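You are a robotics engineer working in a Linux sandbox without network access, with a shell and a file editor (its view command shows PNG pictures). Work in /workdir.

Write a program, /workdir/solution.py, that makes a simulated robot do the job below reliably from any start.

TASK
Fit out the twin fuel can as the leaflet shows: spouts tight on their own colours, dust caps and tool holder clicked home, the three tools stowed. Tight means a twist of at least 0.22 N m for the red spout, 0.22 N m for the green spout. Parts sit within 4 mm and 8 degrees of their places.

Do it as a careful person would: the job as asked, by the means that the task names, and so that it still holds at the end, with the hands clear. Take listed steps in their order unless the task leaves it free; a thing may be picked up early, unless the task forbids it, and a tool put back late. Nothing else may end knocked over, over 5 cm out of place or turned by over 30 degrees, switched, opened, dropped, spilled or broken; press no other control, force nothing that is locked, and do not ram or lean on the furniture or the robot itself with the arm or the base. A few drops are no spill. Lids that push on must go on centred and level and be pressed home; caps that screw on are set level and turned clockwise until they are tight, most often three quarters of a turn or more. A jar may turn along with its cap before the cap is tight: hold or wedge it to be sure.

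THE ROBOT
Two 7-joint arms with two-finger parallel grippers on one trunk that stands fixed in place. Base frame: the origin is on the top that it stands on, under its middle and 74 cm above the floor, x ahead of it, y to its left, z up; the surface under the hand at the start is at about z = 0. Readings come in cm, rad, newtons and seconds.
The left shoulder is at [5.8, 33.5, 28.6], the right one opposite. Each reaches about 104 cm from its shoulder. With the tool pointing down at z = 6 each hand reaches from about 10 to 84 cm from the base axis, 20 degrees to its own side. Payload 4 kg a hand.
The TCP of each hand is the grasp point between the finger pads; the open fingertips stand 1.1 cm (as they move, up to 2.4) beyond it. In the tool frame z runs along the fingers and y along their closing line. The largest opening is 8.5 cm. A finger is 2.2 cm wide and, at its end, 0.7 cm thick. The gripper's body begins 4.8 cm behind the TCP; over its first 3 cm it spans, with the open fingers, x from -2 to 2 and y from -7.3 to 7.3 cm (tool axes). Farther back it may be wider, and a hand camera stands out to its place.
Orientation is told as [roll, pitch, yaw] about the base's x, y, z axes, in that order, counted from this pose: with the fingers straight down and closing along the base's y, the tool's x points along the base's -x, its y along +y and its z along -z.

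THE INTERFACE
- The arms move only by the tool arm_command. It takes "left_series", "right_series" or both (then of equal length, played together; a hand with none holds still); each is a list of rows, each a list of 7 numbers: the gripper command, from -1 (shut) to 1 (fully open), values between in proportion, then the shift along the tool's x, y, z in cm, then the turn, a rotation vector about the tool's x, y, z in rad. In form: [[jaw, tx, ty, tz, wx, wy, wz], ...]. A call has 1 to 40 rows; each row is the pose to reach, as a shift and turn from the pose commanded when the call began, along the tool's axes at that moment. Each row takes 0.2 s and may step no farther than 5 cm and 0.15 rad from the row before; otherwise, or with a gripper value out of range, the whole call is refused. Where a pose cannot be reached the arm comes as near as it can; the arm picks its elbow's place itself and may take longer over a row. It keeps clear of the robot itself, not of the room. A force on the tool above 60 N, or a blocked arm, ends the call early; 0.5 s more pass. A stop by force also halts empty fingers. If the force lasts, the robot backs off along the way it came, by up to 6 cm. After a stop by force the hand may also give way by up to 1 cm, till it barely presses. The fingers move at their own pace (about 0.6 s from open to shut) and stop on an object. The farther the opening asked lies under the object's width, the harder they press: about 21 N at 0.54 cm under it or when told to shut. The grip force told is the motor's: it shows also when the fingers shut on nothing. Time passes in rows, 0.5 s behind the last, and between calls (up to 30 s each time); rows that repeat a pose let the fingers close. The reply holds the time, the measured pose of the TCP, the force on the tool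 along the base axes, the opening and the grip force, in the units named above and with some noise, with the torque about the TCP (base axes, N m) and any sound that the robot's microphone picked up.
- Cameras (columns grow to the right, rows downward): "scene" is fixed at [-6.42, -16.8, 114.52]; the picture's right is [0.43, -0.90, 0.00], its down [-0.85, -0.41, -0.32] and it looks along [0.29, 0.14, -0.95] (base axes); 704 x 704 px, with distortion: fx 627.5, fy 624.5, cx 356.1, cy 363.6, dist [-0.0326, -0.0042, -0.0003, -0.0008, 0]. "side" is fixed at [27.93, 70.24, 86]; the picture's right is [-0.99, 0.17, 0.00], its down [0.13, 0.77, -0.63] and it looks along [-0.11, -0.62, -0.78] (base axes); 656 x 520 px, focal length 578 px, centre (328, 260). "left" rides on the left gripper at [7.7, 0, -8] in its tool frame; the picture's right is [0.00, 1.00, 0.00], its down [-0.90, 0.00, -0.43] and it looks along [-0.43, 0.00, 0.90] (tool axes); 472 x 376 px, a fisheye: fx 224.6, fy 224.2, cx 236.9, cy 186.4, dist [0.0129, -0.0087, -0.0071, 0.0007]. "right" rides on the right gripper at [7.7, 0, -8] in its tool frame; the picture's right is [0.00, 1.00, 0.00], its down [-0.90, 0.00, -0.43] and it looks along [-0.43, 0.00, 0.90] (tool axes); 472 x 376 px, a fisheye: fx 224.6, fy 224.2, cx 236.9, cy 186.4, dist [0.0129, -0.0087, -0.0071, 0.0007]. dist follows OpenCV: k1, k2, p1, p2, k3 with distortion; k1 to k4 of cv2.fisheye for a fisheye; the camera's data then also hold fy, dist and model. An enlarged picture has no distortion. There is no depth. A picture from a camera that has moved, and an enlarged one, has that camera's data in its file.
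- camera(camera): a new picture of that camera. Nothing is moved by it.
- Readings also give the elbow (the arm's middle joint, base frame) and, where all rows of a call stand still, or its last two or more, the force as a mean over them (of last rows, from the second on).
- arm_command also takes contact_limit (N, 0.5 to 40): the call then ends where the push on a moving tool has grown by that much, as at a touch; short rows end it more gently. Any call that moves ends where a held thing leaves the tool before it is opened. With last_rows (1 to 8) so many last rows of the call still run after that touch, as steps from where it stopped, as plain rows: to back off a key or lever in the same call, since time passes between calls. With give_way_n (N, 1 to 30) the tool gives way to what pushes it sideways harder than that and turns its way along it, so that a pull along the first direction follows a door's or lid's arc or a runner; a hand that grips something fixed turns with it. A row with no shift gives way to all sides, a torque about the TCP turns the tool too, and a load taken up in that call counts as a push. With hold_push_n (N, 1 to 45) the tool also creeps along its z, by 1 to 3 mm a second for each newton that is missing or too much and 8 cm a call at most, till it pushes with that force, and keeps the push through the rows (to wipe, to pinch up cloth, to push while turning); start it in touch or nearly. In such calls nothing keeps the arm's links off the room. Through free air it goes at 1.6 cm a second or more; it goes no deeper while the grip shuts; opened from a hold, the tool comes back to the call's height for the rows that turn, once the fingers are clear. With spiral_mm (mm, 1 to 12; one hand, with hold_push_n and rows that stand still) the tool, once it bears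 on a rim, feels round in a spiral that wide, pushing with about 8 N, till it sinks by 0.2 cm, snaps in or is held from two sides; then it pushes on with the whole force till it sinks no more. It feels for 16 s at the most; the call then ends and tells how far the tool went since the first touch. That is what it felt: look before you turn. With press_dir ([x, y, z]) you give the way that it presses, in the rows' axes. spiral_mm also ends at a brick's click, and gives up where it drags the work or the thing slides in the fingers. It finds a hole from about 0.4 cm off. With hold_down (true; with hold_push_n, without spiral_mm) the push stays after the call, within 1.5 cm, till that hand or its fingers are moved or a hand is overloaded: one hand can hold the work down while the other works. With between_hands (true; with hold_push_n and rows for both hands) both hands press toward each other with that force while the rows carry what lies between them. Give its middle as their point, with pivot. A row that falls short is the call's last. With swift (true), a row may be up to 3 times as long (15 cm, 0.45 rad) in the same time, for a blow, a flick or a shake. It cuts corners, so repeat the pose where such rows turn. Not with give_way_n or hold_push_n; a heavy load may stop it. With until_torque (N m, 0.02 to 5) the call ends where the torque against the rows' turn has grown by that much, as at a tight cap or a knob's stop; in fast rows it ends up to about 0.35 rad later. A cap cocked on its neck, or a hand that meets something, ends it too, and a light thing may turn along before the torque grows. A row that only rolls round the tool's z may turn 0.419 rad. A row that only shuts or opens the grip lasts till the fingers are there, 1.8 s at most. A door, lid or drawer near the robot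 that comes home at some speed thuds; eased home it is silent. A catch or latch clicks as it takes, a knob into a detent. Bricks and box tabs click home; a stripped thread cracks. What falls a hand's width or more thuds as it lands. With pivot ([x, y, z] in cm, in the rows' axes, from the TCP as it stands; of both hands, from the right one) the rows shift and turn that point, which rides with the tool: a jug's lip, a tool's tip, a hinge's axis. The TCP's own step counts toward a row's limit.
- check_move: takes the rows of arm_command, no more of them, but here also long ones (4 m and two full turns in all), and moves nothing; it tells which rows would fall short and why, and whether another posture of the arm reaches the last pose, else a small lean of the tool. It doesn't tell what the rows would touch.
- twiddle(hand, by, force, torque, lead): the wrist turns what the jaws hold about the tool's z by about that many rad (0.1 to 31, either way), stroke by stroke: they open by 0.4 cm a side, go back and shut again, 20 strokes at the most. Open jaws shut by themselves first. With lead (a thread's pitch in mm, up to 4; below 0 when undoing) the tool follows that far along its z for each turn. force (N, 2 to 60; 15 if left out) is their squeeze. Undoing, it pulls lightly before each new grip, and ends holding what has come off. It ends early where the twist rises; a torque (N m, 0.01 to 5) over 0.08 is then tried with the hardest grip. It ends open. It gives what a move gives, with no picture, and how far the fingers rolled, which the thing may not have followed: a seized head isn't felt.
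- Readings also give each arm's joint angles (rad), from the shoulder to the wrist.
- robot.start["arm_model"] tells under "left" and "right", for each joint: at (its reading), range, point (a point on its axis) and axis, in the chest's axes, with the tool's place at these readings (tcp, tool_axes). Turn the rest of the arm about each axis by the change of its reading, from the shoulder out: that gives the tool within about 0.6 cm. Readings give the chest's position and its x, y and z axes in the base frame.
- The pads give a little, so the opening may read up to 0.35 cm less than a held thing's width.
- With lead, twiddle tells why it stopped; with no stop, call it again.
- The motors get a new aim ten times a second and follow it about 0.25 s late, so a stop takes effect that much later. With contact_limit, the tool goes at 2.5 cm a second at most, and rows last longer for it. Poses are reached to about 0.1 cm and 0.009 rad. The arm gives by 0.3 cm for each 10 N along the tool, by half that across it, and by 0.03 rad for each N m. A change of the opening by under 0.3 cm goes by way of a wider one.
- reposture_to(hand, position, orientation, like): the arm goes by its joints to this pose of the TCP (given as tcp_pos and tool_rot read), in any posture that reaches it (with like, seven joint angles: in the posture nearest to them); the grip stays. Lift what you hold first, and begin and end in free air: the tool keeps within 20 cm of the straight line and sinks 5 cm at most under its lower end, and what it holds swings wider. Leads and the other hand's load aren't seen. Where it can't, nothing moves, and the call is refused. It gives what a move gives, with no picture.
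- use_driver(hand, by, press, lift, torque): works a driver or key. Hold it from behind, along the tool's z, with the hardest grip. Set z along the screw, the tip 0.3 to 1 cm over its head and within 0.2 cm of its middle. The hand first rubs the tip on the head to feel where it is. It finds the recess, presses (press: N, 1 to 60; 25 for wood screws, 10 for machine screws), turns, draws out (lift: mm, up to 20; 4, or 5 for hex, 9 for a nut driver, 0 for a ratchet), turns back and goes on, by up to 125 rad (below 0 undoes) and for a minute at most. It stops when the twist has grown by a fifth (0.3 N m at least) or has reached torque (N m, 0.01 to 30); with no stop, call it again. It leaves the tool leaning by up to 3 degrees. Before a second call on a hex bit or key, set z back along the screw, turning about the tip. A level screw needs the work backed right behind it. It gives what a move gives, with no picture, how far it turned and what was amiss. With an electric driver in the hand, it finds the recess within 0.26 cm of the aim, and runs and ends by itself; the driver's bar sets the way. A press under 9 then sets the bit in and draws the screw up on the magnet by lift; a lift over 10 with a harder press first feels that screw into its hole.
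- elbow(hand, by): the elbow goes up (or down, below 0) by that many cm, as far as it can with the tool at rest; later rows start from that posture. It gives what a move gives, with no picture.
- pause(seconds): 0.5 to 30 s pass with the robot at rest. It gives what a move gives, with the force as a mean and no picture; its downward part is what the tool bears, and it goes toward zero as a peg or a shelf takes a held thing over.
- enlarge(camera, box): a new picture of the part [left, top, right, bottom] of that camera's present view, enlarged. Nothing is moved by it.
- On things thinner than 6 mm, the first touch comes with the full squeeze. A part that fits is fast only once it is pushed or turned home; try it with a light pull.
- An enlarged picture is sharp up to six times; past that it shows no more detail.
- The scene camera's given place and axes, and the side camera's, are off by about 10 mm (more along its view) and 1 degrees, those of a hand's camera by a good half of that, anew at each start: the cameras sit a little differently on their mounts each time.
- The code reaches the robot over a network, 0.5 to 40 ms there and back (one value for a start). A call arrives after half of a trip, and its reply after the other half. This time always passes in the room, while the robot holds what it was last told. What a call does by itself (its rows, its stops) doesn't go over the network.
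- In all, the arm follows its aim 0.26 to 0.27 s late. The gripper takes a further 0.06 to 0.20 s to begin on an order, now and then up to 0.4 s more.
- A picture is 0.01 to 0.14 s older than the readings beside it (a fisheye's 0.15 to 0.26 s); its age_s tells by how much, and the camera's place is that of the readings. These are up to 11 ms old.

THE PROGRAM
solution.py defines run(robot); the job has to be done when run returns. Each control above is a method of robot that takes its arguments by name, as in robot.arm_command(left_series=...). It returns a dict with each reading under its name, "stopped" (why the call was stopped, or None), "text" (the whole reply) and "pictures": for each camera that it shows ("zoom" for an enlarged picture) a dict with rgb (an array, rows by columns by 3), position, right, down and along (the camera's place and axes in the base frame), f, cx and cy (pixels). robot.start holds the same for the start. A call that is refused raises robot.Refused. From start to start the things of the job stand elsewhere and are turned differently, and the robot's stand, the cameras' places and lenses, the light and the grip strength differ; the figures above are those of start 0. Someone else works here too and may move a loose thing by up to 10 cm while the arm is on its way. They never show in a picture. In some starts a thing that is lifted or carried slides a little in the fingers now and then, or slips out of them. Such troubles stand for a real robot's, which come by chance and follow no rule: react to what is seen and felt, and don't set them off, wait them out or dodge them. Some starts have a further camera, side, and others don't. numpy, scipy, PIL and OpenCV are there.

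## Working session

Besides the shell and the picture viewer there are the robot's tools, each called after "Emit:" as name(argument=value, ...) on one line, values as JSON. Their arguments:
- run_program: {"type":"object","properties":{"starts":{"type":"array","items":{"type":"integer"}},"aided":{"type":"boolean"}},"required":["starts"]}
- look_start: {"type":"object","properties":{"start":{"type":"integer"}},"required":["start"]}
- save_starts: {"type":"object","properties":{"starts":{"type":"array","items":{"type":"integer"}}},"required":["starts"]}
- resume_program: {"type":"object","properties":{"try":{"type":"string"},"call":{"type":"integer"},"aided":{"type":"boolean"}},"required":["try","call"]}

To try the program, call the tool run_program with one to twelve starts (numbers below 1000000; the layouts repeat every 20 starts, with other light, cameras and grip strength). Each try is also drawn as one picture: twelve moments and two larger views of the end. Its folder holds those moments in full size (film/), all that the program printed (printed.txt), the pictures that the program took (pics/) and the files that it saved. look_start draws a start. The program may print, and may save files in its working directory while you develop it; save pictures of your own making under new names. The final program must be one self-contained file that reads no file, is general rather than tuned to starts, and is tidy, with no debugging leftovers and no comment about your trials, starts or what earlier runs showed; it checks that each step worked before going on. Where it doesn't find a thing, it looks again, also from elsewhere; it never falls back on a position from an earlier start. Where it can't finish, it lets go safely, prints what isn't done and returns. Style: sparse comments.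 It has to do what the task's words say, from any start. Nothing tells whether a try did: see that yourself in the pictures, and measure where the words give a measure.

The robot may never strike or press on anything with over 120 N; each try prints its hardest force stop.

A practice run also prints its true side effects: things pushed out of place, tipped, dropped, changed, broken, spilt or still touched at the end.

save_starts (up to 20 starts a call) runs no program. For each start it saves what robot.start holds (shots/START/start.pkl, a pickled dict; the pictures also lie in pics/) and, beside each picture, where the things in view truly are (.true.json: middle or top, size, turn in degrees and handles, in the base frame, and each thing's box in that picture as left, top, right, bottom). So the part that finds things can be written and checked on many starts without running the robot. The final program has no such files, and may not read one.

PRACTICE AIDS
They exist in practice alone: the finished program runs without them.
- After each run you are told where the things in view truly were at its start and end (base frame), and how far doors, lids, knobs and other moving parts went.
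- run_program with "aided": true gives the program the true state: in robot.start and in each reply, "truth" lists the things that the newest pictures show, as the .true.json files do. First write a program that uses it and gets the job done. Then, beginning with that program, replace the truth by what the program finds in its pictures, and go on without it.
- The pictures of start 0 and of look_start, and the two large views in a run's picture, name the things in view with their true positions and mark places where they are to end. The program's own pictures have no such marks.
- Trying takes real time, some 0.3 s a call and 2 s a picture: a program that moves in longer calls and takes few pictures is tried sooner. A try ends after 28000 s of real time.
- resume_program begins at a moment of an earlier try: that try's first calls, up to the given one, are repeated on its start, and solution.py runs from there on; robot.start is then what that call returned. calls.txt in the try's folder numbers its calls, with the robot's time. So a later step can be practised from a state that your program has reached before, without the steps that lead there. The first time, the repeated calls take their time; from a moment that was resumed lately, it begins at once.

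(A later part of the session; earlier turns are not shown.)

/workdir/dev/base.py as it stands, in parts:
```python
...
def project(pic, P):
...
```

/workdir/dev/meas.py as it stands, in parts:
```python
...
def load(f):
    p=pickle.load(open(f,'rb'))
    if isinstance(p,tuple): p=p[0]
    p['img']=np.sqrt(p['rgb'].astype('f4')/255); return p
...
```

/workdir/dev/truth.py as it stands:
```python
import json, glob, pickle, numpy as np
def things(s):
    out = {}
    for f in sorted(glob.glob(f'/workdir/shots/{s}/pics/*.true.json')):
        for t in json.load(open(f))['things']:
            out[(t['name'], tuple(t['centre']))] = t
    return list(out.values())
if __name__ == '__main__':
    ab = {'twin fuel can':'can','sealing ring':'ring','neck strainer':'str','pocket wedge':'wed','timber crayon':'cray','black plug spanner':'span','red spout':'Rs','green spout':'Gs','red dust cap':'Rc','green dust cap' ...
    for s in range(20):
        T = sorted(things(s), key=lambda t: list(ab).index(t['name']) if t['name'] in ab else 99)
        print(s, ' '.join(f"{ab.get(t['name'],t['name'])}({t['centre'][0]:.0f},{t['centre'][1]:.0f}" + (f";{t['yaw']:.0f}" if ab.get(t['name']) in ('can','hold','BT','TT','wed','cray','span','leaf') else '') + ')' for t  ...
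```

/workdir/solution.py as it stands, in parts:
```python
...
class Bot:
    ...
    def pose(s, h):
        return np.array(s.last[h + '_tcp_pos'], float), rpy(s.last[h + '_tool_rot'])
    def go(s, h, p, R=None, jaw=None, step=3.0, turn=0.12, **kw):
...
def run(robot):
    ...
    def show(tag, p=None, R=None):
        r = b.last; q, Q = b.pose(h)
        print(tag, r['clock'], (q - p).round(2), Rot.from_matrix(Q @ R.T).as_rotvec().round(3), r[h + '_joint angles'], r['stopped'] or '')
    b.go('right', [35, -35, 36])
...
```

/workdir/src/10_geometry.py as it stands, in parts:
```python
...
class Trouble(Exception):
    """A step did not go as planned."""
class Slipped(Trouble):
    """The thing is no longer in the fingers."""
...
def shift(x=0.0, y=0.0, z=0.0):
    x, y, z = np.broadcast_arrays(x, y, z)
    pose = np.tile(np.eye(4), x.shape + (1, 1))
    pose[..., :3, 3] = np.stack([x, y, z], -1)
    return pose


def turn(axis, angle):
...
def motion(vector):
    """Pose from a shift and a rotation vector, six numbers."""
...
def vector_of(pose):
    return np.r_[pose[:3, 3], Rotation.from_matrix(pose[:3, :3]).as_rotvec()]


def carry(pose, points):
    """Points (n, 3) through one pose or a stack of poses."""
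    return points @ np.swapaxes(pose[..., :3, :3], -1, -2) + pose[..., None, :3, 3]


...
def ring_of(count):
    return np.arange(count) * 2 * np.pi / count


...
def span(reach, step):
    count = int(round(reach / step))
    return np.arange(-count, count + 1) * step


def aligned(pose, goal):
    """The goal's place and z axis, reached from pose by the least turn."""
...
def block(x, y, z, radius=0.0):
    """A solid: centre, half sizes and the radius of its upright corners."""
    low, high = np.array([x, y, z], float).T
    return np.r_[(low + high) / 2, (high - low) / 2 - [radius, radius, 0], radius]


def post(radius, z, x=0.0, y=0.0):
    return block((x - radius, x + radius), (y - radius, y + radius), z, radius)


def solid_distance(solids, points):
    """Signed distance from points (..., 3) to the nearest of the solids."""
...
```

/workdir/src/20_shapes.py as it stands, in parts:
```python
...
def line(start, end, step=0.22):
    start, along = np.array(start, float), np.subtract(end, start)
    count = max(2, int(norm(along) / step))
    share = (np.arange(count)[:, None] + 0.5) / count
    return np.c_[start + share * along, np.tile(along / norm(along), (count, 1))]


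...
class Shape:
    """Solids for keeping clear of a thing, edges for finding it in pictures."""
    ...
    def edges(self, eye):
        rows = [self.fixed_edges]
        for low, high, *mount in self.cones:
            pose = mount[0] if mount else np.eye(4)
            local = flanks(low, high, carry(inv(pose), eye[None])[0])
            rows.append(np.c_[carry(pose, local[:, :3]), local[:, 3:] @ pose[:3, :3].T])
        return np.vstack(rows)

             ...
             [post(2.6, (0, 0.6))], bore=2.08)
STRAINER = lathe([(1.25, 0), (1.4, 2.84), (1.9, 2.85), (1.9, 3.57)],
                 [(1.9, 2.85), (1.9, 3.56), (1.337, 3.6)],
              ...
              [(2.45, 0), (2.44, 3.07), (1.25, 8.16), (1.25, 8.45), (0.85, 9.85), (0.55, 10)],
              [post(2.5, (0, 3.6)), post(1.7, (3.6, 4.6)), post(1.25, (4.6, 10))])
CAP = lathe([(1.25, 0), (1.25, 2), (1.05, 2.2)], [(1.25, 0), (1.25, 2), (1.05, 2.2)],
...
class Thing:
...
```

```bash
cd /workdir; cat > src/30_arms.py <<'EOF'
# ---------------------------------------------------------------- arm model

UPPER_ARM, FOREARM, WRIST = 42.08, 31.43, 30.95
JOINT_LOW = np.array([-3.054, -2.199, -3.054, 0.035, -3.054, -2.042, -3.054])
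JOINT_HIGH = np.array([3.054, 2.199, 3.054, 2.531, 3.054, 2.042, 3.054])
SWIVELS = span(1.4, 0.35)
OPEN = 8.5


def spin(axis, angle):
    return turn(axis, angle)[..., :3, :3]


def shoulder_of(side):
    return np.array([6.0, 33.0 * side, 28.57])


def forward(side, joints):
    """Elbow, wrist and tool pose at these joint angles."""
    q = np.moveaxis(joints, -1, 0)
    upper = spin("z", -side * q[0]) @ spin("y", q[1])
    fore = upper @ spin("z", side * q[2]) @ spin("y", q[3])
    elbow = shoulder_of(side) + upper @ [0, 1.18 * side, UPPER_ARM]
    wrist = elbow + fore @ [0, -1.3 * side, FOREARM]
    tool = turn("z", side * q[6] + np.pi)
    tool[..., :3, :3] = fore @ spin("z", side * q[4]) @ spin("y", q[5]) @ tool[..., :3, :3]
    tool[..., :3, 3] = wrist + WRIST * tool[..., :3, 2]
    return elbow, wrist, tool


def postures(side, poses):
    """Joint angles (pose, posture, 7) for each elbow place and branch; nan where too far."""
    aim = (poses[:, :3, 3] - WRIST * poses[:, :3, 2] - shoulder_of(side))[:, None]
    swivel = SWIVELS[:, None]
    found = []
    for flip in (1, -1):
        wrist = aim
        for _ in range(3):
            reach = norm(wrist, axis=-1, keepdims=True)
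            out = wrist / reach
            up = [0, 0, 1] - out * out[..., 2:]
            up /= norm(up, axis=-1, keepdims=True)
            cosine = (reach ** 2 - UPPER_ARM ** 2 - FOREARM ** 2) / (2 * UPPER_ARM * FOREARM)
            bend = np.arccos(np.clip(cosine, -1, 1))
            rise = np.arctan2(FOREARM * np.sin(bend), UPPER_ARM + FOREARM * np.cos(bend))
            link = np.cos(rise) * out + np.sin(rise) * (
                np.cos(swivel) * up + np.sin(swivel) * np.cross(out, up))
            first = np.arctan2(flip * link[..., 1], flip * link[..., 0])
            second = flip * np.arccos(np.clip(link[..., 2], -1, 1))
            upper = spin("z", first) @ spin("y", second)
            rest = np.einsum("...ji,...j->...i", upper, wrist - UPPER_ARM * link)
            third = np.arctan2(rest[..., 1], rest[..., 0])
            fore = upper @ spin("z", third) @ spin("y", bend[..., 0])
            wrist = aim - side * (1.18 * upper[..., 1] - 1.3 * fore[..., 1])
        m = np.swapaxes(fore, -1, -2) @ poses[:, None, :3, :3]
        for sign in (1, -1):
            found.append(np.stack([
                -side * first, second, side * third, bend[..., 0],
                side * np.arctan2(sign * m[..., 1, 2], sign * m[..., 0, 2]),
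                sign * np.arccos(np.clip(m[..., 2, 2], -1, 1)),
                side * np.arctan2(-sign * m[..., 2, 1], sign * m[..., 2, 0])], -1))
    return np.concatenate(found, 1)


def strain(side, joints):
    """How awkward the postures given by postures() are; inf at a joint's limit."""
    slack = np.minimum(joints - JOINT_LOW, JOINT_HIGH - joints)
    slack[..., 3] = np.minimum(slack[..., 3], joints[..., 3] - 0.3)
    cost = 8 * (np.maximum(0.45 - slack, 0) ** 2).sum(-1)
    cost += 4 * np.maximum(0.35 - np.abs(joints[..., 5]), 0) ** 2
    cost += 0.5 * np.tile(side * SWIVELS + 0.25, 4) ** 2
    cost += 0.3 * (joints[..., 1] < 0) + 0.3 * (joints[..., 5] < 0)
    return np.where(slack.min(-1) > 0.08, cost, np.inf)


def fingertip(gap):
    """How far the fingertips stand beyond the TCP."""
    return np.sqrt(32.66 - (gap / 2 - 0.6) ** 2) - 3.28


def finger_balls(gap):
    tip, pad = fingertip(gap), gap / 2
    joint = np.array([0, pad + 2.5, tip - 5.3, 1.4])
    knuckle = np.array([0, 5.7 + 0.8 * gap / OPEN, -6.55 - 2.65 * gap / OPEN, 1.4])
    balls = [(x, pad + 0.35, tip - 0.35, 0.35) for x in (-0.72, -0.25, 0.25, 0.72)]
    balls += [(x, pad + 0.68, tip - back, 0.68) for x in (-0.45, 0.45) for back in (1.1, 2, 2.9)]
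    balls += [(x, pad + 1.0, tip - 4.3, 1.0) for x in (-0.9, 0.9)]
    balls = np.array(balls + [joint, (joint + knuckle) / 2, knuckle])
    return np.vstack([balls, balls * [1, -1, 1, 1]])


PALM_BALLS = np.array([(0, y, -7.0, 2.2) for y in (-2.6, 0, 2.6)])
HOUSING_BALLS = np.array(
    [(0, 0, -10.5, 4.4), (0, 0, -14.5, 4.6), (-4.0, 0, -10.5, 2.8), (8.4, 0, -10.2, 3.0),
     (5.0, 0, -10.8, 2.2), (4.8, -2.5, -15.2, 3.3), (4.8, 2.5, -15.2, 3.3)]
    + [(0, 0, -back, 5.6) for back in (19, 23, 27)])


def gripper_balls(gap):
    return np.vstack([finger_balls(gap), PALM_BALLS, HOUSING_BALLS])


def placed(poses, balls):
    centres = carry(poses, balls[:, :3])
    return np.concatenate([centres, np.broadcast_to(balls[:, 3:], centres.shape[:-1] + (1,))], -1)


def link_balls(start, end, shares, radius):
    centres = start[..., None, :] + np.array(shares)[:, None] * (end - start)[..., None, :]
    return np.concatenate([centres, np.full(centres.shape[:-1] + (1,), radius)], -1)


def arm_balls(side, joints):
    """Balls over the upper arm and the forearm, and the tool's pose."""
    elbow, wrist, tool = forward(side, joints)
    return (link_balls(shoulder_of(side), elbow, np.linspace(0.4, 1, 6), 6.5),
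            link_balls(elbow, wrist, np.linspace(0.15, 1, 7), 6.2), tool)


def gap_between(a, b):
    """Least distance between two sets of balls (..., n, 4) and (..., m, 4)."""
    squares = ((a[..., :, None, :3] ** 2).sum(-1) + (b[..., None, :, :3] ** 2).sum(-1)
               - 2 * a[..., :3] @ np.swapaxes(b[..., :3], -1, -2))
    distance = np.sqrt(np.maximum(squares, 0)) - a[..., :, None, 3] - b[..., None, :, 3]
    return distance.min((-1, -2))


TRUNK = Shape([post(6, (0, 8)), block((-12, 8), (-3, 3), (0, 15)),
               *(post(3.5, (z, z + 12), -0.27 * (z - 2)) for z in (12, 24, 36, 48)),
               block((-30, 2), (-14, 14), (55, 90)),
               post(5.5, (0, 34), 6, 33), post(5.5, (0, 34), 6, -33)])


class Room:
    """What stands where, and how far balls keep from it."""

    def __init__(self, things):
        self.things = things
        self.trunk = Thing("trunk", TRUNK)
        self.trunk.pose = np.eye(4)
        self.wall = 65.0

    def clearance(self, balls, without=(), horizon=4.0):
        centres, radii = balls[..., :3], balls[..., 3]
        x, y, z = np.moveaxis(centres, -1, 0)
        sill = np.where(z < 32 + radii, 5.0, 0.0)
        free = np.minimum.reduce([z, self.wall - sill - x, x + 30, 85 - np.abs(y)]) - radii
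        for thing in (self.trunk, *self.things):
            if thing.pose is None or thing in without:
                continue
            shape = thing.shape
            local = (centres - thing.pose[:3, 3]) @ thing.pose[:3, :3]
            outside = np.maximum(shape.low - local, local - shape.high).max(-1)
            near = outside - radii < np.minimum(free, horizon)
            if near.any():
                distance = solid_distance(shape.solids, local[near]) - radii[near]
                free[near] = np.minimum(free[near], distance)
        return np.minimum(free.min(-1), horizon)


EOF
cat > dev/build.py <<'EOF'
import sys, glob
parts = sorted(glob.glob('/workdir/src/*.py')) + sys.argv[1:]
text = ''.join(open(p).read().rstrip('\n') + '\n\n\n' for p in parts).rstrip('\n') + '\n'
open('/workdir/solution.py', 'w').write(text)
print(len(text.split('\n')), 'lines')
EOF
cat > dev/lib.py <<'EOF'
import glob
_src = ''.join(open(p).read() + '\n' for p in sorted(glob.glob('/workdir/src/*.py')))
open('/tmp/lib_src.py', 'w').write(_src)
exec(compile(_src, '/tmp/lib_src.py', 'exec'))
np.set_printoptions(precision=3, suppress=True, linewidth=170)
EOF
cd dev; python3 - <<'EOF'
from lib import *
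import pickle, time
s=pickle.load(open('/workdir/shots/7/start.pkl','rb'))
for h,side in (('left',1),('right',-1)):
    q=np.array(s[h+'_joint angles']); e,w,t=forward(side,q); print(e,s[h+'_elbow'],t[:3,3],s[h+'_tcp_pos']); 
    P=postures(side,t[None]); c=strain(side,P)
    _,_,t2=forward(side,P[0]); print(np.abs(t2-t).max(), P[0][c[0].argmin()], q, np.isfinite(c).sum())
T=np.tile(t,(1000,1,1)); t0=time.time(); P=postures(1,T); print(time.time()-t0)
for n in ('CAN','HOLDER','WEDGE','SPANNER','RING','STRAINER','SPOUT','CAP','CRAYON'):
    sh=globals()[n]; print(n,len(sh.balls()),len(sh.edges(np.array([10,3,30.]))))
EOF
```

```text
[18.382 34.652 68.771] [18.45, 33.99, 68.79] [43.13  16.008 32.24 ] [43.12, 16.0, 32.2]
0.005122055587726493 [-0.189  0.353 -0.872  1.51   0.274  1.404  2.444] [-0.038  0.3   -0.632  1.515  0.18   1.384  2.536] 29
[  8.115 -33.709  70.607] [7.67, -33.19, 70.93] [ 34.065 -15.97   41.471] [34.06, -15.99, 41.46]
0.010518249426286985 [-0.596  0.216 -1.403  1.453  0.214  1.649  2.357] [ 0.234  0.045 -0.325  1.471  0.014  1.627  2.585] 23
0.08754968643188477
CAN 893 643
HOLDER 48 541
WEDGE 50 310
SPANNER 26 287
RING 32 270
STRAINER 23 152
SPOUT 23 314
CAP 4 117
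CRAYON 10 128
```

```bash
cd /workdir; python3 - <<'EOF'
from PIL import Image
import json
for s in range(20):
    j=json.load(open(f'shots/{s}/pics/000_side.json')); k=json.load(open(f'shots/{s}/pics/000_scene.json'))
    print(s, j['position'], k['position'], k['f'])
EOF
```

```text
0 [27.93, 70.24, 86.0] [-6.42, -16.8, 114.52] 627.5
1 [15.01, -79.21, 83.94] [56.38, -20.43, 151.64] 786.3
2 [21.47, 71.94, 76.94] [-8.67, -0.06, 79.54] 381.3
3 [-32.87, -73.07, 125.38] [-17.08, 6.31, 112.96] 666.2
4 [26.56, 60.32, 86.11] [-7.42, -1.52, 110.16] 587.7
5 [-38.41, -112.43, 127.21] [43.63, -28.86, 148.44] 802.7
6 [-31.83, -97.13, 99.98] [28.91, -23.14, 151.99] 711.2
7 [-23.56, -126.39, 128.24] [-3.3, -1.29, 113.27] 732.0
8 [-36.45, -82.7, 96.93] [6.99, 14.28, 113.95] 778.7
9 [-37.73, -83.03, 109.79] [44.71, -55.49, 146.45] 855.2
10 [65.62, 64.89, 82.12] [-8.78, 0.24, 79.46] 342.0
11 [-11.04, -62.16, 98.43] [-9.49, 0.47, 111.89] 747.9
12 [44.55, 77.91, 77.95] [-8.42, 0.84, 79.82] 336.5
13 [-38.66, -91.78, 151.71] [-6.51, 5.17, 110.46] 712.0
14 [-68.65, -127.21, 125.23] [-10.88, 13.99, 118.32] 590.9
15 [41.87, 70.14, 87.27] [-10.62, 3.47, 116.08] 635.9
16 [-8.57, -103.02, 99.25] [34.06, -14.63, 117.11] 564.0
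17 [-82.11, -136.61, 157.75] [-7.41, 1.93, 113.61] 721.5
18 [30.71, 66.73, 80.6] [4.27, -28.87, 112.13] 570.4
19 [3.27, -118.23, 94.29] [-4.76, -48.12, 142.14] 763.5
```

```bash
cd /workdir/dev; python3 - <<'EOF'
from lib import *
from base import project
import pickle
ims=[]
for s,c in ((16,'side'),(4,'side'),(9,'scene')):
    p=pickle.load(open(f'/workdir/shots/{s}/start.pkl','rb'))['pictures'][c]
    k=3; im=cv2.resize(p['rgb'],None,fx=k,fy=k,interpolation=cv2.INTER_CUBIC)
    def P(x): return tuple(int(v) for v in (project(p,x)+.5)*k)
    for x in (-20,-10,0,10):
        cv2.line(im,P([x,0,0]),P([x,0,60]),(255,255,0),1)
    for z in range(0,61,10):
        cv2.line(im,P([-20,0,z]),P([10,0,z]),(255,255,0),1)
    u,v=P([-3,0,22]); im=cv2.copyMakeBorder(im,500,500,500,500,cv2.BORDER_CONSTANT)[v+500-420:v+500+420,u+500-420:u+500+420]
    ims.append(cv2.resize(im,(480,480),interpolation=cv2.INTER_AREA))
cv2.imwrite('/tmp/v.png',np.hstack(ims)[...,::-1])
EOF
```

```text
(no output)
```

View /tmp/v.png

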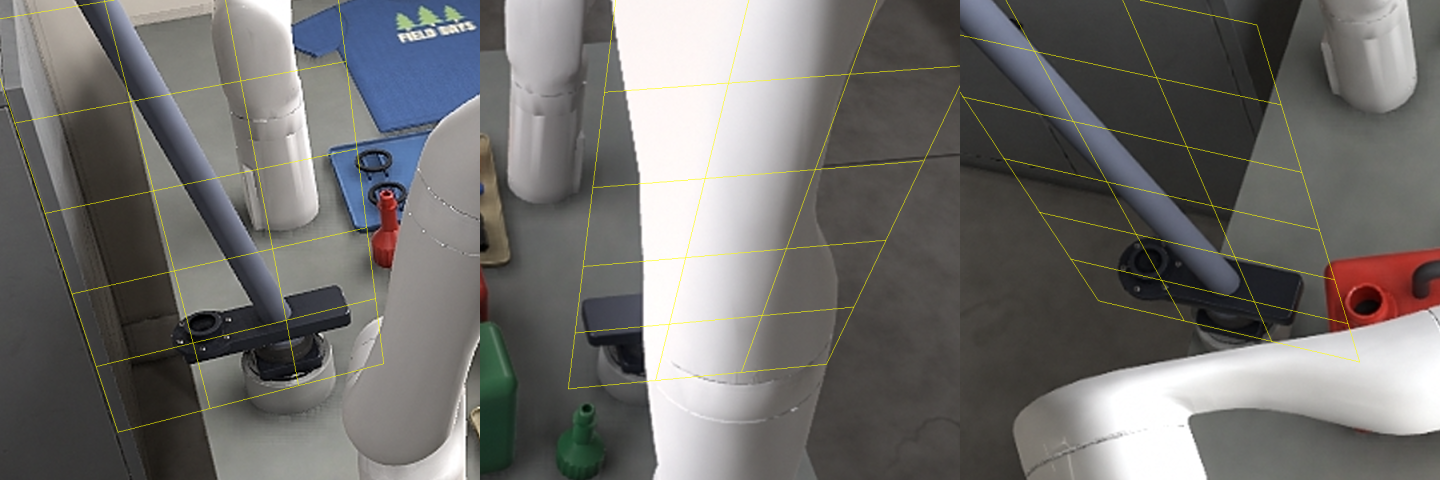

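```bash
cd /workdir; python3 - <<'EOF'
s=open('src/30_arms.py').read()
s=s.replace("-0.27 * (z - 2)) for z in (12, 24, 36, 48)),","-0.36 * (z - 7)) for z in (12, 24, 36, 48)),").replace("post(3.5, (z, z + 12)","post(4, (z, z + 12)").replace("block((-30, 2), (-14, 14), (55, 90))","block((-35, -2), (-14, 14), (55, 90))")
open('src/30_arms.py','w').write(s)
EOF
cat > src/50_hands.py <<'EOF'
# ---------------------------------------------------------------- hands

class Hand:
    """One arm with its gripper and camera."""

    def __init__(self, robot, room, name, side):
        self.robot, self.room, self.name, self.side = robot, room, name, side
        self.other = None
        self.jaw = 1.0
        self.held = self.hold = None
        self.mount = np.zeros(6)
        self.calibrated = False
        self.random = np.random.default_rng(0)
        self.read(robot.start)

    def read(self, reply):
        key = self.name + "_"
        self.pose = shift(*reply[key + "tcp_pos"])
        self.pose[:3, :3] = Rotation.from_euler("xyz", reply[key + "tool_rot"]).as_matrix()
        self.pose = self.pose @ DOWN
        self.joints = np.array(reply[key + "joint angles"], float)
        self.gap = reply[key + "finger_gap"]
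        self.force = np.array(reply.get(key + "mean force", reply[key + "contact_force"]), float)
        self.torque = np.array(reply[key + "torque"], float)

    def call(self, control, **arguments):
        try:
            reply = getattr(self.robot, control)(**arguments)
        except self.robot.Refused as refusal:
            raise Trouble(f"{control} was refused: {refusal}") from None
        self.read(reply)
        self.other.read(reply)
        for hand in (self, self.other):
            if hand.held and hand.gap < hand.width - max(0.5, 0.3 * hand.width):
                thing, hand.held = hand.held, None
                raise Slipped(f"the {thing.name} left the fingers")
        return reply

    def held_pose(self):
        return self.pose @ self.hold

    def rest(self, seconds=0.5):
        return self.call("pause", seconds=seconds)

    def send(self, steps, **options):
        rows = [[self.jaw, *map(float, step)] for step in steps]
        return self.call("arm_command", **{self.name + "_series": rows}, **options)

    def move(self, goal, pace=1.5, **options):
        """Goes straight to the pose, pace cm a row. Tells why it stopped, if it did."""
        while True:
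            way = vector_of(inv(self.pose) @ goal)
            count = int(max(norm(way[:3]) / pace, norm(way[3:]) / 0.09)) + 1
            shares = np.arange(1, min(count, 40) + 1)[:, None] / count
            reply = self.send(shares * way, **options)
            if "out of reach" in reply["text"]:
                raise Trouble(f"the {self.name} arm fell short")
            if reply["stopped"] or count <= 40:
                return reply["stopped"]

    def glide(self, goal, pace=1.5):
        """A straight move through free air."""
        stopped = self.move(goal, pace)
        if stopped:
            raise Trouble(f"the {self.name} hand was stopped: {stopped}")

    def rise(self, height, pace=1.0):
        self.glide(shift(z=height) @ self.pose, pace)

    def settle(self, goal, point=(0, 0, 0), within=0.03):
        """Takes up the joints' play until a point of the tool is where the goal has it."""
        point = shift(*point)
        for gain in (1.0, 0.8, 0.7, 0.6, 0.5):
            error = vector_of(inv(self.pose @ point) @ goal @ point)
            if norm(error[:3]) < within and norm(error[3:]) < within / 4:
                return
            self.glide(self.pose @ point @ motion(gain * error) @ inv(point))

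    def open(self, gap):
        self.jaw = float(np.clip(2 * gap / OPEN - 1, -1, 1))
        self.held = None
        self.send(np.zeros((1, 6)))

    def shut(self):
        self.jaw = -1.0
        self.send(np.zeros((1, 6)))

    def balls(self):
        upper, fore, _ = arm_balls(self.side, self.joints)
        return np.vstack([upper, fore, self.tool_balls(self.pose)])

    def tool_balls(self, poses):
        balls = gripper_balls(max(self.gap, 0.0))
        if self.held:
            balls = np.vstack([balls, placed(self.hold, self.held.shape.balls())])
        return placed(poses, balls)

    def link_clearance(self, joints):
        """Room left round the arm's links, and between them and the gripper."""
        upper, fore, tool = arm_balls(self.side, joints)
        own = gap_between(upper, placed(tool, gripper_balls(OPEN)[::2]))
        return np.minimum(own, self.room.clearance(np.concatenate([upper, fore], -2)))

    def clearance(self, joints):
        upper, fore, tool = arm_balls(self.side, joints)
        balls = self.tool_balls(tool)
        whole = np.concatenate([upper, fore, balls], -2)
        return np.minimum.reduce([self.room.clearance(whole), gap_between(upper, balls),
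                                  gap_between(whole, self.other.balls())])

    def best_postures(self, *stages, fixed=None):
        """For each series of poses, the posture at its first pose that suits all, and its cost."""
        joints = [postures(self.side, poses) for poses in stages]
        cost = np.max([strain(self.side, q) for q in joints], 0)
        for a, b in zip(joints, joints[1:]):
            cost[np.abs(a - b).max(-1) > 1.2] = np.inf
        cost += 0.08 * np.abs(joints[0] - self.joints).max(-1)
        rows = np.arange(len(cost))[:, None]
        best = np.argsort(cost, 1)[:, :6]
        cost, joints = cost[rows, best], [q[rows, best] for q in joints]
        for q in joints:
            good = np.isfinite(cost)
            if good.any():
                free = self.link_clearance(q[good])
                if fixed is not None:
                    links = np.concatenate(arm_balls(self.side, q[good])[:2], -2)
                    free = np.minimum(free, gap_between(links, fixed))
                cost[good] += np.where(free > 0.5, 0.05 * (4 - free) ** 2, np.inf)
        return joints[0][rows[:, 0], cost.argmin(1)], cost.min(1)

    def route(self, goal, margin=2.0):
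        """Joint angles to pass through so that the arm keeps clear of everything."""
        start = self.joints
        ends = np.array([start, goal])
        at_ends = self.clearance(ends) - 0.15

        def clear(joints):
            away = np.abs(joints[:, None] - ends).max(-1)
            return self.clearance(joints) >= np.minimum((at_ends + 4 * away).min(1), margin)

        def joined(a, b):
            joints = np.linspace(a, b, int(np.abs(b - a).max() / 0.025) + 2)
            return clear(joints[::6]).all() and clear(joints).all()

        def length(*path):
            return sum(norm((b - a) * [2, 2, 1.5, 1.5, 1, 1, 0.5]) for a, b in zip(path, path[1:]))

        if joined(start, goal):
            return [goal]
        first, last = [], []
        for spread in (0.2, 0.3, 0.45, 0.6, 0.8, 1.0):
            shares = np.clip(self.random.uniform(-0.3, 1.3, (120, 1)), 0, 1)
            vias = start + shares * (goal - start) + self.random.normal(0, spread, (120, 7))
            vias = np.clip(vias, JOINT_LOW + 0.2, JOINT_HIGH - 0.2)
            for via in sorted(vias[clear(vias)], key=lambda q: length(start, q, goal))[:40]:
                leaves, arrives = joined(start, via), joined(via, goal)
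                if leaves and arrives:
                    return [via, goal]
                first += [via] * bool(leaves)
                last += [via] * bool(arrives)
            pairs = sorted(itertools.product(first, last), key=lambda p: length(start, *p, goal))
            for a, b in pairs[:40]:
                if joined(a, b):
                    return [a, b, goal]
        raise Trouble(f"no free way for the {self.name} arm")

    def stages(self, a, b):
        """Splits a joint move so that the tool keeps near the straight line in each part."""
        path = forward(self.side, np.linspace(a, b, 21))[2][:, :3, 3]
        strays = norm(path - np.linspace(path[0], path[-1], 21), axis=1).max()
        if strays < 10 and path[:, 2].min() > min(path[0, 2], path[-1, 2]) - 2.5:
            return [b]
        return self.stages(a, (a + b) / 2) + self.stages((a + b) / 2, b)

    def travel(self, goal):
        """Goes by the joints to a posture, round whatever is in the way."""
        for _ in range(4):
            path = [self.joints] + self.route(goal)
            for joints in [q for a, b in zip(path, path[1:]) for q in self.stages(a, b)]:
                pose = forward(self.side, joints)[2]
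                angles = Rotation.from_matrix((pose @ DOWN)[:3, :3]).as_euler("xyz")
                reply = self.call("reposture_to", hand=self.name, position=pose[:3, 3].tolist(),
                                  orientation=angles.tolist(), like=joints.tolist())
                if reply["stopped"]:
                    raise Trouble(f"the {self.name} arm was stopped: {reply['stopped']}")
                if np.abs(self.joints - joints).max() > 0.15:
                    break
            else:
                return
        raise Trouble(f"the {self.name} arm does not take the posture asked for")

    def park(self):
        poses = shift(24, 56 * self.side, 42) @ turn("z", ring_of(8)) @ DOWN
        if norm(self.pose[:3, 3] - poses[0, :3, 3]) > 2:
            joints, cost = self.best_postures(poses)
            self.travel(joints[cost.argmin()])
EOF
cat > src/60_plans.py <<'EOF'
# ---------------------------------------------------------------- grips

class Grip:
    """The tool's pose in a thing's frame, with the width between the pads."""

    def __init__(self, frame, width, lean, depth, cost=0.0):
        self.pose = frame @ turn("y", lean) @ DOWN @ shift(z=depth - fingertip(width))
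        self.width, self.lean, self.cost = width, lean, cost


def grips_of(shape):
    """Ways to hold a thing; lean 0 is from its top, along its axis."""
    slight = np.radians(span(45, 15))
    steep = np.radians(span(135, 15))
    both = (np.eye(4), turn("z", np.pi))
    if shape is RING:
        return [Grip(shift(z=0.3), 5.2, a, 0.5, 3 * a * a) for a in slight]
    if shape is STRAINER:
        return ([Grip(shift(z=3.22), 3.8, a, 0.55, 3 * a * a) for a in np.radians(span(60, 15))]
                + [Grip(shift(z=3.22), 3.8, a, 0.9, 8) for a in steep if abs(a) > 1.1])
    if shape is CAP:
        return [Grip(shift(z=1.3), 2.5, a, 0.9, 3 * a * a) for a in steep]
    if shape is SPOUT:
        return ([Grip(shift(z=8.3), 2.5, 0.0, 3.55)]
                + [Grip(shift(z=8.3), 2.5, a, 1.6, 1 + 3 * a * a) for a in slight if a]
                + [Grip(shift(z=1.7), 4.9, a, 0.8, 5) for a in steep if abs(a) > 0.7])
    if shape is HOLDER:
        return [Grip(shift(x, 0, 8.8) @ side, 3.18, a, 0.9, 3 * a * a + 0.1 * abs(x))
                for x in (0, -3, 3) for side in both for a in np.radians(span(90, 15))]
    if shape is WEDGE:
        edgewise = [Grip(shift(z=z) @ side @ turn("z", np.pi / 2), 5.18, a, 0.7,
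                         0.5 * np.cos(a) ** 2 + 0.1 * abs(z - 6))
                    for z in (6.0, 9.7) for side in both for a in steep]
        return edgewise + [Grip(shift(z=9.7) @ side, 2.14, a, 0.9, a * a)
                           for side in both for a in slight]
    if shape is CRAYON:
        return [Grip(shift(z=z), 1.58, a, 0.75, 0.5 * np.sin(2 * a) ** 2)
                for z in (4.2, 5.2, 9.5) for a in steep]
    across = [Grip(shift(z=z) @ side @ turn("z", np.pi / 2), 0.7, a, 0.6, 0.5 * np.cos(a) ** 2)
              for z in (7.0, 8.5) for side in both for a in steep if 0.7 < abs(a) < 2.4]
    return across + [Grip(shift(-2.2, 0, SPANNER_HEAD) @ side, 2.04, a, 0.9, a * a)
                     for side in both for a in slight]


def spins_of(shape, pose):
    """Turns about its own axis that leave a thing as it is, as far as a grip can use them."""
    if not shape.round:
        return pose[None]
    if abs(pose[2, 2]) > 0.9:
        return pose @ turn("z", ring_of(24))
    level = np.arctan2(pose[2, 1], pose[2, 0])
    return pose @ turn("z", [level, level + np.pi])


class Reach:
    """How an arm comes down on a grip's pose: from the posture above it, with this opening."""

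    def __init__(self, pose, joints, opening, cost):
        self.pose, self.joints, self.opening, self.cost = pose, joints, opening, cost


def reaches(hand, thing, frames, grips, openings, height):
    """For each grip the best way to it among the thing's frames, or None."""
    found = []
    for grip in grips:
        poses = frames @ grip.pose
        cost, opening = np.full(len(poses), np.inf), np.zeros(len(poses))
        housing = hand.room.clearance(placed(poses, HOUSING_BALLS), horizon=2.0)
        good = np.flatnonzero(housing > 0.05)
        for number, extra in enumerate(openings if len(good) else ()):
            gap = min(grip.width + extra, OPEN)
            way = shift(z=np.array([0, 0.7, 1.5, 3, 5, height]))[:, None] @ poses[good]
            free = hand.room.clearance(placed(way, gripper_balls(gap)), [thing], 1.0)
            shut = hand.room.clearance(placed(way[0], finger_balls(grip.width)), [thing], 1.0)
            value = 0.3 * number + 3 * (1 - free[1:].min(0)) ** 2 + 0.1 * (2 - housing[good]) ** 2
            value[np.minimum(free.min(0), shut) < 0.04] = np.inf
            better = value < cost[good]
            cost[good[better]], opening[good[better]] = value[better], gap
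        good = np.flatnonzero(np.isfinite(cost))
        found.append(None)
        if len(good):
            joints, strained = hand.best_postures(shift(z=height) @ poses[good], poses[good])
            total = cost[good] + strained
            best = total.argmin()
            if np.isfinite(total[best]):
                found[-1] = Reach(poses[good[best]], joints[best], opening[good[best]], total[best])
    return found
EOF
cat > dev/world.py <<'EOF'
def truth_pose(t):
    """dev only: model pose from a truth entry"""
    c = np.array(t['centre'], float); yaw = np.radians(t['yaw']); n = t['name']
    if n == 'twin fuel can': return shift(c[0], c[1], 0) @ turn('z', yaw) @ shift(0, 1.0, 0)
    if n == 'tool holder': return shift(*c) @ turn('z', yaw) @ shift(0, -0.45, -4.9)
    if n == 'pocket wedge': return shift(*c) @ turn('z', yaw) @ turn('x', np.radians(t['tilt'])) @ shift(z=-5.5)
    if n == 'timber crayon': return shift(*c) @ turn('z', yaw) @ turn('x', np.radians(t['tilt'])) @ shift(z=-5.25)
    if n == 'black plug spanner': return shift(*c) @ turn('z', yaw) @ turn('x', np.radians(t['tilt'])) @ shift(0.48, 0, -8.05)
    if 'tray' in n or 'leaflet' in n: return shift(c[0], c[1], 0) @ turn('z', yaw)
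    return shift(c[0], c[1], c[2] - t['size'][2] / 2)
LEAFLET_DEV = Shape([block((-21, 21), (-9.7 + 3.2 * k, 9.7), (0, 4.5 * (k + 1))) for k in range(6)])
SHAPE_OF = {'twin fuel can': CAN, 'sealing ring': RING, 'neck strainer': STRAINER, 'pocket wedge': WEDGE, 'timber crayon': CRAYON,
            'black plug spanner': SPANNER, 'red spout': SPOUT, 'green spout': SPOUT, 'red dust cap': CAP, 'green dust cap': CAP,
            'tool holder': HOLDER, 'blue fittings tray': BLUE_TRAY, 'beige tool tray': TOOL_TRAY, 'fuel can leaflet': LEAFLET_DEV}
def truth_things(ts):
    out = []
    for t in ts:
        th = Thing(t['name'], SHAPE_OF[t['name']]); th.pose = truth_pose(t); out.append(th)
    return out
EOF
cd dev; python3 - <<'EOF'
from lib import *
exec(open('world.py').read())
import truth
T=truth_things(truth.things(7))
for t in T: print(t.name, t.pose[:3,3], t.pose[:3,0], t.pose[:3,2])
for t in truth.things(10): print(t)
EOF
```

```text
twin fuel can [51.9  4.4  0. ] [ 0. -1.  0.] [0. 0. 1.]
sealing ring [19.7 36.8  1.2] [1. 0. 0.] [0. 0. 1.]
neck strainer [36.  40.1  0.4] [1. 0. 0.] [0. 0. 1.]
sealing ring [20.4 28.4  1.2] [1. 0. 0.] [0. 0. 1.]
neck strainer [50.2 26.9  0. ] [1. 0. 0.] [0. 0. 1.]
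pocket wedge [ 30.17  -31.1     1.425] [ 0. -1.  0.] [-0.995 -0.     0.105]
timber crayon [ 29.65 -24.7    2.  ] [ 0. -1.  0.] [-1. -0.  0.]
black plug spanner [ 35.55 -17.88   1.5 ] [ 0. -1.  0.] [-1. -0.  0.]
red spout [49.1 35.7  0. ] [1. 0. 0.] [0. 0. 1.]
red dust cap [33.7  0.9  0. ] [1. 0. 0.] [0. 0. 1.]
green spout [24.6  0.2  0. ] [1. 0. 0.] [0. 0. 1.]
green dust cap [13.2 14.6  0. ] [1. 0. 0.] [0. 0. 1.]
tool holder [ 41.15 -25.9    0.4 ] [ 0. -1.  0.] [0. 0. 1.]
blue fittings tray [28.9 33.3  0. ] [ 0.087 -0.996  0.   ] [0. 0. 1.]
beige tool tray [ 31.6 -24.5   0. ] [ 0. -1.  0.] [0. 0. 1.]
fuel can leaflet [ 57.4 -32.1   0. ] [ 0. -1.  0.] [0. 0. 1.]
{'name': 'twin fuel can', 'centre': [17.4, -0.3, 10.8], 'size': [26.6, 15.4, 21.6], 'yaw': -85.0, 'tilt': 0, 'foot_top_z': [0.0, 21.6], 'box': [316, 190, 474, 360]}
{'name': 'sealing ring', 'centre': [27.7, 31.7, 1.5], 'size': [5.2, 5.2, 0.6], 'yaw': -90.0, 'tilt': 0, 'foot_top_z': [1.2, 1.8], 'box': [436, 441, 474, 476]}
{'name': 'neck strainer', 'centre': [19.8, 20.1, 1.8], 'size': [3.8, 3.8, 3.6], 'yaw': -136.0, 'tilt': 0, 'foot_top_z': [0.0, 3.6], 'box': [438, 361, 463, 390]}
{'name': 'sealing ring', 'centre': [27.7, 23.3, 1.5], 'size': [5.2, 5.2, 0.6], 'yaw': -90.0, 'tilt': 0, 'foot_top_z': [1.2, 1.8], 'box': [403, 399, 438, 430]}
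{'name': 'neck strainer', 'centre': [19.8, 39.1, 1.8], 'size': [3.8, 3.8, 3.6], 'yaw': 97.0, 'tilt': 0, 'foot_top_z': [0.0, 3.6], 'box': [521, 454, 551, 487]}
{'name': 'pocket wedge', 'centre': [29.7, -36.1, 2.0], 'size': [5.2, 2.2, 11.0], 'yaw': -90.0, 'tilt': 84, 'foot_top_z': [0.3, 3.7], 'box': [217, 188, 275, 225]}
{'name': 'timber crayon', 'centre': [29.4, -29.7, 2.0], 'size': [1.6, 1.6, 10.5], 'yaw': -90.0, 'tilt': 90, 'foot_top_z': [1.0, 2.9], 'box': [235, 213, 285, 236]}
{'name': 'black plug spanner', 'centre': [32.6, -22.4, 1.5], 'size': [5.8, 2.2, 16.1], 'yaw': -90.0, 'tilt': 90, 'foot_top_z': [0.2, 2.8], 'box': [222, 228, 305, 265]}
{'name': 'red spout', 'centre': [57.5, 9.6, 5.0], 'size': [5.0, 5.0, 10.0], 'yaw': -88.0, 'tilt': 0, 'foot_top_z': [0.0, 10.0], 'box': [182, 392, 219, 451]}
{'name': 'red dust cap', 'centre': [45.1, 24.6, 1.5], 'size': [2.5, 2.5, 2.2], 'yaw': 79.0, 'tilt': 0, 'foot_top_z': [0.4, 2.6], 'box': [314, 462, 332, 486]}
{'name': 'green spout', 'centre': [40.3, -1.4, 5.0], 'size': [5.0, 5.0, 10.0], 'yaw': 73.0, 'tilt': 0, 'foot_top_z': [0.0, 10.0], 'box': [257, 299, 288, 355]}
{'name': 'green dust cap', 'centre': [35.5, 21.0, 1.5], 'size': [2.5, 2.5, 2.2], 'yaw': -174.0, 'tilt': 0, 'foot_top_z': [0.4, 2.6], 'box': [360, 414, 377, 437]}
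{'name': 'tool holder', 'centre': [46.7, -30.9, 5.3], 'size': [12.0, 4.1, 9.8], 'yaw': -90.0, 'tilt': 0, 'foot_top_z': [0.4, 10.2], 'box': [154, 195, 199, 274]}
{'name': 'blue fittings tray', 'centre': [36.6, 27.5, 0.6], 'size': [20.0, 29.0, 1.2], 'yaw': -90.0, 'tilt': 0, 'foot_top_z': [0.0, 1.2], 'box': [266, 377, 509, 520]}
{'name': 'beige tool tray', 'centre': [36.6, -29.5, 0.8], 'size': [24.6, 29.0, 1.6], 'yaw': -90.0, 'tilt': 0, 'foot_top_z': [0.0, 1.6], 'box': [140, 188, 317, 305]}
```

```bash
cd /workdir/dev; cat > feas.py <<'EOF'
from lib import *
exec(open('world.py').read())
import truth, pickle, time, sys
class R: pass
def setup(s):
    r=R(); r.start=pickle.load(open(f'/workdir/shots/{s}/start.pkl','rb'))
    T=truth_things(truth.things(s)); room=Room(T)
    leaf=[t for t in T if 'leaflet' in t.name]; wed=[t for t in T if 'wedge' in t.name][0]
    room.wall=leaf[0].pose[0,3]+11.9 if leaf else wed.pose[0,3]+40
    L,Rr=Hand(r,room,'left',1),Hand(r,room,'right',-1); L.other,Rr.other=Rr,L
    return room,L,Rr
if __name__=='__main__':
  for s in map(int,sys.argv[1:]):
    room,L,Rr=setup(s); T=room.things; by=lambda n:[t for t in T if n in t.name]
    can=by('fuel can')[0] if 'twin' in by('fuel can')[0].name else by('twin')[0]; can=by('twin')[0]; C=can.pose; H=C@HOLDER_SEAT
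    jobs=[(by('ring')[0],C@shift(-9.2,0,16.7),0.8),(by('ring')[1],C@shift(9.2,0,16.7),0.8),(by('strainer')[0],C@shift(-9.2,0,16.35),0.8),(by('strainer')[1],C@shift(9.2,0,16.35),0.8),
      (by('red spout')[0],C@shift(-9.2,0,17.3),0),(by('green spout')[0],C@shift(9.2,0,17.3),0),(by('red dust')[0],C@shift(-9.2,0,25.8),0.3),(by('green dust')[0],C@shift(9.2,0,25.8),0.3),(by('holder')[0],H,0.2),
      (by('wedge')[0],H@shift(0,0,2.1),0.3),(by('crayon')[0],H@shift(4.5,0,1.8),0.3),(by('spanner')[0],H@shift(-4.5,0,0.3),0.3)]
    jobs=[j for j in jobs]
    out=[]; t0=time.time()
    for th,goal,up in jobs:
        G=grips_of(th.shape); best=(np.inf,); pk=pl=0
        for h in (L,Rr):
            a=reaches(h,th,spins_of(th.shape,th.pose),G,(2.0,1.1),7)
            b=reaches(h,th,spins_of(th.shape,shift(z=up)@goal),G,(0.9,),8)
            pk+=sum(x is not None for x in a); pl+=sum(x is not None for x in b)
            for g,x,y in zip(G,a,b):
                if x and y and g.cost+x.cost+y.cost<best[0]: best=(g.cost+x.cost+y.cost,h.name[0],int(round(np.degrees(g.lean))))
        out.append(f'{best[0]:.1f}{best[1]}{best[2]}' if len(best)>1 else f'--({pk},{pl})')
        th.pose=goal
    print(s,' '.join(out),f'{time.time()-t0:.0f}s',flush=True)
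EOF
export OMP_NUM_THREADS=1; python3 feas.py 0 1 2 3 4 5 6 7 8 9 > /tmp/a.txt 2>&1 & python3 feas.py 10 11 12 13 14 15 16 17 18 19 > /tmp/b.txt 2>&1; wait; cat /tmp/a.txt /tmp/b.txt
```

```text
0 0.6r15 0.4r0 0.2l0 0.3l0 0.6r0 0.3r0 --(6,0) --(8,0) 0.5r0 --(21,46) --(28,15) --(44,24) 23s
1 0.3r0 0.4r0 0.2r0 0.7r-15 0.2r0 0.3l0 --(13,0) --(15,0) 0.2r0 --(14,52) --(22,12) --(36,24) 22s
2 0.5r0 0.4r0 0.5l0 0.5r15 0.4l0 0.3r0 --(13,0) --(14,0) 0.7r0 --(18,46) --(22,20) --(40,16) 22s
3 1.2r30 0.4r0 0.6r-15 0.3l0 1.4r-15 0.3r0 --(12,0) --(15,0) 0.8r0 --(7,44) 2.0l-105 --(26,24) 20s
4 0.7r15 0.5r0 0.3r0 0.3l0 0.4l0 0.4r0 --(15,0) --(16,0) 0.6l15 --(6,48) --(16,20) --(30,24) 27s
5 0.8r15 0.8r15 0.3l0 0.4l15 0.2l0 1.6l-15 --(12,0) --(16,0) 0.3r0 --(26,57) 1.3l-30 --(48,22) 29s
6 0.4r0 0.7r-15 0.6r-15 0.6r-15 0.3l0 0.5r0 --(15,0) --(16,0) 0.4r0 --(10,44) --(14,6) --(26,20) 24s
7 0.7r15 0.4r0 0.5l-15 0.5r-15 0.3l0 0.3r0 --(16,0) --(15,0) 0.4r0 --(18,52) --(28,30) --(44,22) 29s
8 0.9r-15 0.6r-15 0.5r-15 0.5r0 2.2r30 0.2l0 --(15,0) --(13,0) 0.9l0 --(26,28) 1.4l-30 --(48,8) 29s
9 0.3r0 0.4r0 0.3r0 1.2r30 0.3l0 0.3r0 --(15,0) --(9,0) 0.3r0 --(16,56) 2.2l90 --(40,24) 25s
10 0.4r0 0.5r0 0.5r15 0.5r15 0.3r0 0.3l0 --(16,0) --(16,0) 0.7r0 --(14,30) --(22,10) --(36,16) 23s
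11 0.5r15 0.6r0 0.8r-15 0.5r0 0.3l0 0.6l0 --(0,0) --(16,0) 0.4r0 --(8,40) --(8,10) --(22,20) 20s
12 0.6r15 0.7r-15 0.4l0 0.3l0 0.4r0 1.1l0 --(7,0) --(12,0) --(41,0) --(18,6) --(28,0) --(44,0) 16s
13 0.5r15 0.5r0 0.3l0 0.3l0 0.3l0 1.9r-15 --(16,0) --(5,0) 0.6r0 --(22,46) --(28,20) --(40,22) 21s
14 0.4r0 0.6r0 0.7r-15 0.4l0 0.3l0 0.4l0 --(11,0) --(16,0) 0.4r0 --(10,52) --(14,10) --(26,24) 26s
15 1.2r30 0.7r15 0.6r-15 0.5r-15 0.5l0 0.3r0 --(9,0) --(13,0) 0.8r-15 --(15,46) --(35,12) --(40,22) 23s
16 0.6r15 0.4r0 0.5r-15 0.4r0 0.5r0 0.3l0 --(11,0) --(15,0) 0.3r0 --(18,44) --(26,12) --(44,22) 23s
17 0.9r15 0.5r-15 0.7r15 0.3l0 0.2l0 0.3r0 --(15,0) --(13,0) 0.6r0 --(26,50) 1.5l-30 --(48,22) 30s
18 0.4r0 0.4r0 0.3r0 0.3r0 0.5l0 0.3r0 --(16,0) --(15,0) 0.4r0 --(16,34) --(22,10) --(36,18) 28s
19 0.4r0 0.4r0 0.4l0 0.3r0 0.4l0 0.3r0 --(16,0) --(15,0) 0.3r0 --(12,53) --(16,20) --(28,22) 28s
```

```bash
cd /workdir; python3 - <<'EOF'
s=open('src/20_shapes.py').read()
s=s.replace("[post(2.5, (0, 3.6)), post(1.7, (3.6, 4.6)), post(1.25, (4.6, 10))])","[post(2.5, (0, 3.6)), post(1.7, (3.6, 4.6)), post(1.2, (4.6, 8.45)),\n               post(0.85, (8.45, 10))])")
open('src/20_shapes.py','w').write(s)
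EOF
cat > dev/phys.py <<'EOF'
np.set_printoptions(precision=3, suppress=True, linewidth=170)
def extra(r):
    return [l for l in r['text'].split('\n') if l and not any(l.startswith(k) for k in ('left_', 'right_', 'chest', 'clock', 'truth')) and 'joints allow' not in l]
class Spy:
    def __init__(s, robot): s.r = robot; s.start = robot.start; s.Refused = robot.Refused; s.n = 0; s.loud = False
    def __getattr__(s, name):
        def f(**kw):
            r = getattr(s.r, name)(**kw); s.n += 1; s.last = r
            ex = [e[:200] for e in extra(r)] if name not in ('camera', 'enlarge') else []
            if ex: print('   #%d %s' % (s.n, name), ex)
            return r
        return f
class Lab:
    def __init__(s, robot):
        s.r = Spy(robot); s.T = truth_things(s.truth(robot.start)); s.room = Room(s.T)
        leaf = s.by('leaflet'); s.room.wall = leaf[0].pose[0, 3] + 11.9 if leaf else 70
        s.L, s.R = Hand(s.r, s.room, 'left', 1), Hand(s.r, s.room, 'right', -1); s.L.other, s.R.other = s.R, s.L
    def truth(s, r): return list({(t['name'], tuple(t['centre'])): t for t in r['truth']}.values())
    def by(s, n): return [t for t in s.T if n in t.name]
    def tell(s, *names):
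        ts = s.truth(s.r.camera(camera='scene')) + s.truth(s.r.camera(camera='side'))
        for t in {(t['name'], tuple(t['centre'])): t for t in ts}.values():
            if any(n in t['name'] for n in names): print('   truth', t['name'], t['centre'], t['yaw'], t['tilt'])
    def say(s, tag, h): print('#%d' % s.r.n, tag, h.pose[:3, 3], 'F', h.force, 'T', h.torque, 'gap', h.gap, s.r.last[h.name + '_grasp_force'], '' if not h.held else h.held_pose()[:3, 3])
    def snap(s, h, name, box=(150, 130, 322, 302)):
        z = s.r.enlarge(camera=h.name, box=list(box))['pictures']['zoom']; cv2.imwrite(name + '.png', z['rgb'][::-1, ::-1, ::-1])
    def plan(s, th, goal, up, G=None):
        G = G or grips_of(th.shape); best = (np.inf,)
        for h in (s.L, s.R):
            a = reaches(h, th, spins_of(th.shape, th.pose), G, (2.0, 1.1), 7)
            b = reaches(h, th, spins_of(th.shape, shift(z=up) @ goal), G, (0.9,), 8)
            for g, x, y in zip(G, a, b):
                if x and y and g.cost + x.cost + y.cost < best[0]: best = (g.cost + x.cost + y.cost, h, g, x, y)
        return best[1:]
    def pick(s, h, th, g, a):
        h.other.park(); h.open(a.opening); h.travel(a.joints)
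        h.glide(shift(z=1.5) @ a.pose); h.settle(shift(z=1.5) @ a.pose, within=0.06)
        h.move(a.pose, 0.4, contact_limit=8); h.settle(a.pose); h.shut(); s.say('grip ' + th.name, h)
        h.width = h.gap; h.held = th; h.hold = inv(g.pose); th.pose = None
        h.rise(7); h.rest(); s.say('lift', h)
    def over(s, h, b, goal, height):
        h.travel(b.joints)
        for z in (height + 1.5, height + 0.5, height):
            aim = aligned(h.held_pose(), shift(z=z) @ goal) if h.held.shape.round else shift(z=z) @ goal
            h.glide(aim @ inv(h.hold), 0.8)
        h.settle(aim @ inv(h.hold), h.hold[:3, 3]); s.say('over', h)
    def down(s, h, d, **kw):
        h.move(shift(z=-d) @ h.pose, 0.2, **kw); s.say('down', h)
    def release(s, h, goal):
        th = h.held; h.open(h.width + 1.0); s.say('open', h); th.pose = goal; h.rise(7)
EOF
cat > dev/e1.py <<'EOF'
def run(robot):
    b = Lab(robot); C = b.by('twin')[0].pose
    for th, goal, up, high in ((b.by('ring')[0], C @ shift(-9.2, 0, 16.7), 0.8, 2.8), (b.by('strainer')[0], C @ shift(-9.2, 0, 16.35), 0.8, 3.1)):
        h, g, a, c = b.plan(th, goal, up); print(th.name, h.name, g.lean)
        b.pick(h, th, g, a); b.over(h, c, goal, high); b.snap(h, th.name + '1')
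        b.down(h, high + 0.3, contact_limit=4); b.snap(h, th.name + '2'); b.release(h, goal); b.snap(h, th.name + '3'); b.tell(th.name, 'twin')
    th = b.by('red spout')[0]; goal = C @ shift(-9.2, 0, 17.3)
    h, g, a, c = b.plan(th, goal, 0); print(th.name, h.name, g.lean)
    b.pick(h, th, g, a); b.snap(h, 'spout0'); b.over(h, c, goal, 3.0); b.snap(h, 'spout1')
    b.down(h, 3.5, contact_limit=4); b.snap(h, 'spout2'); b.tell('red spout', 'twin'); print(h.joints)
EOF
python3 dev/build.py dev/world.py dev/phys.py dev/e1.py
```

```text
872 lines
```

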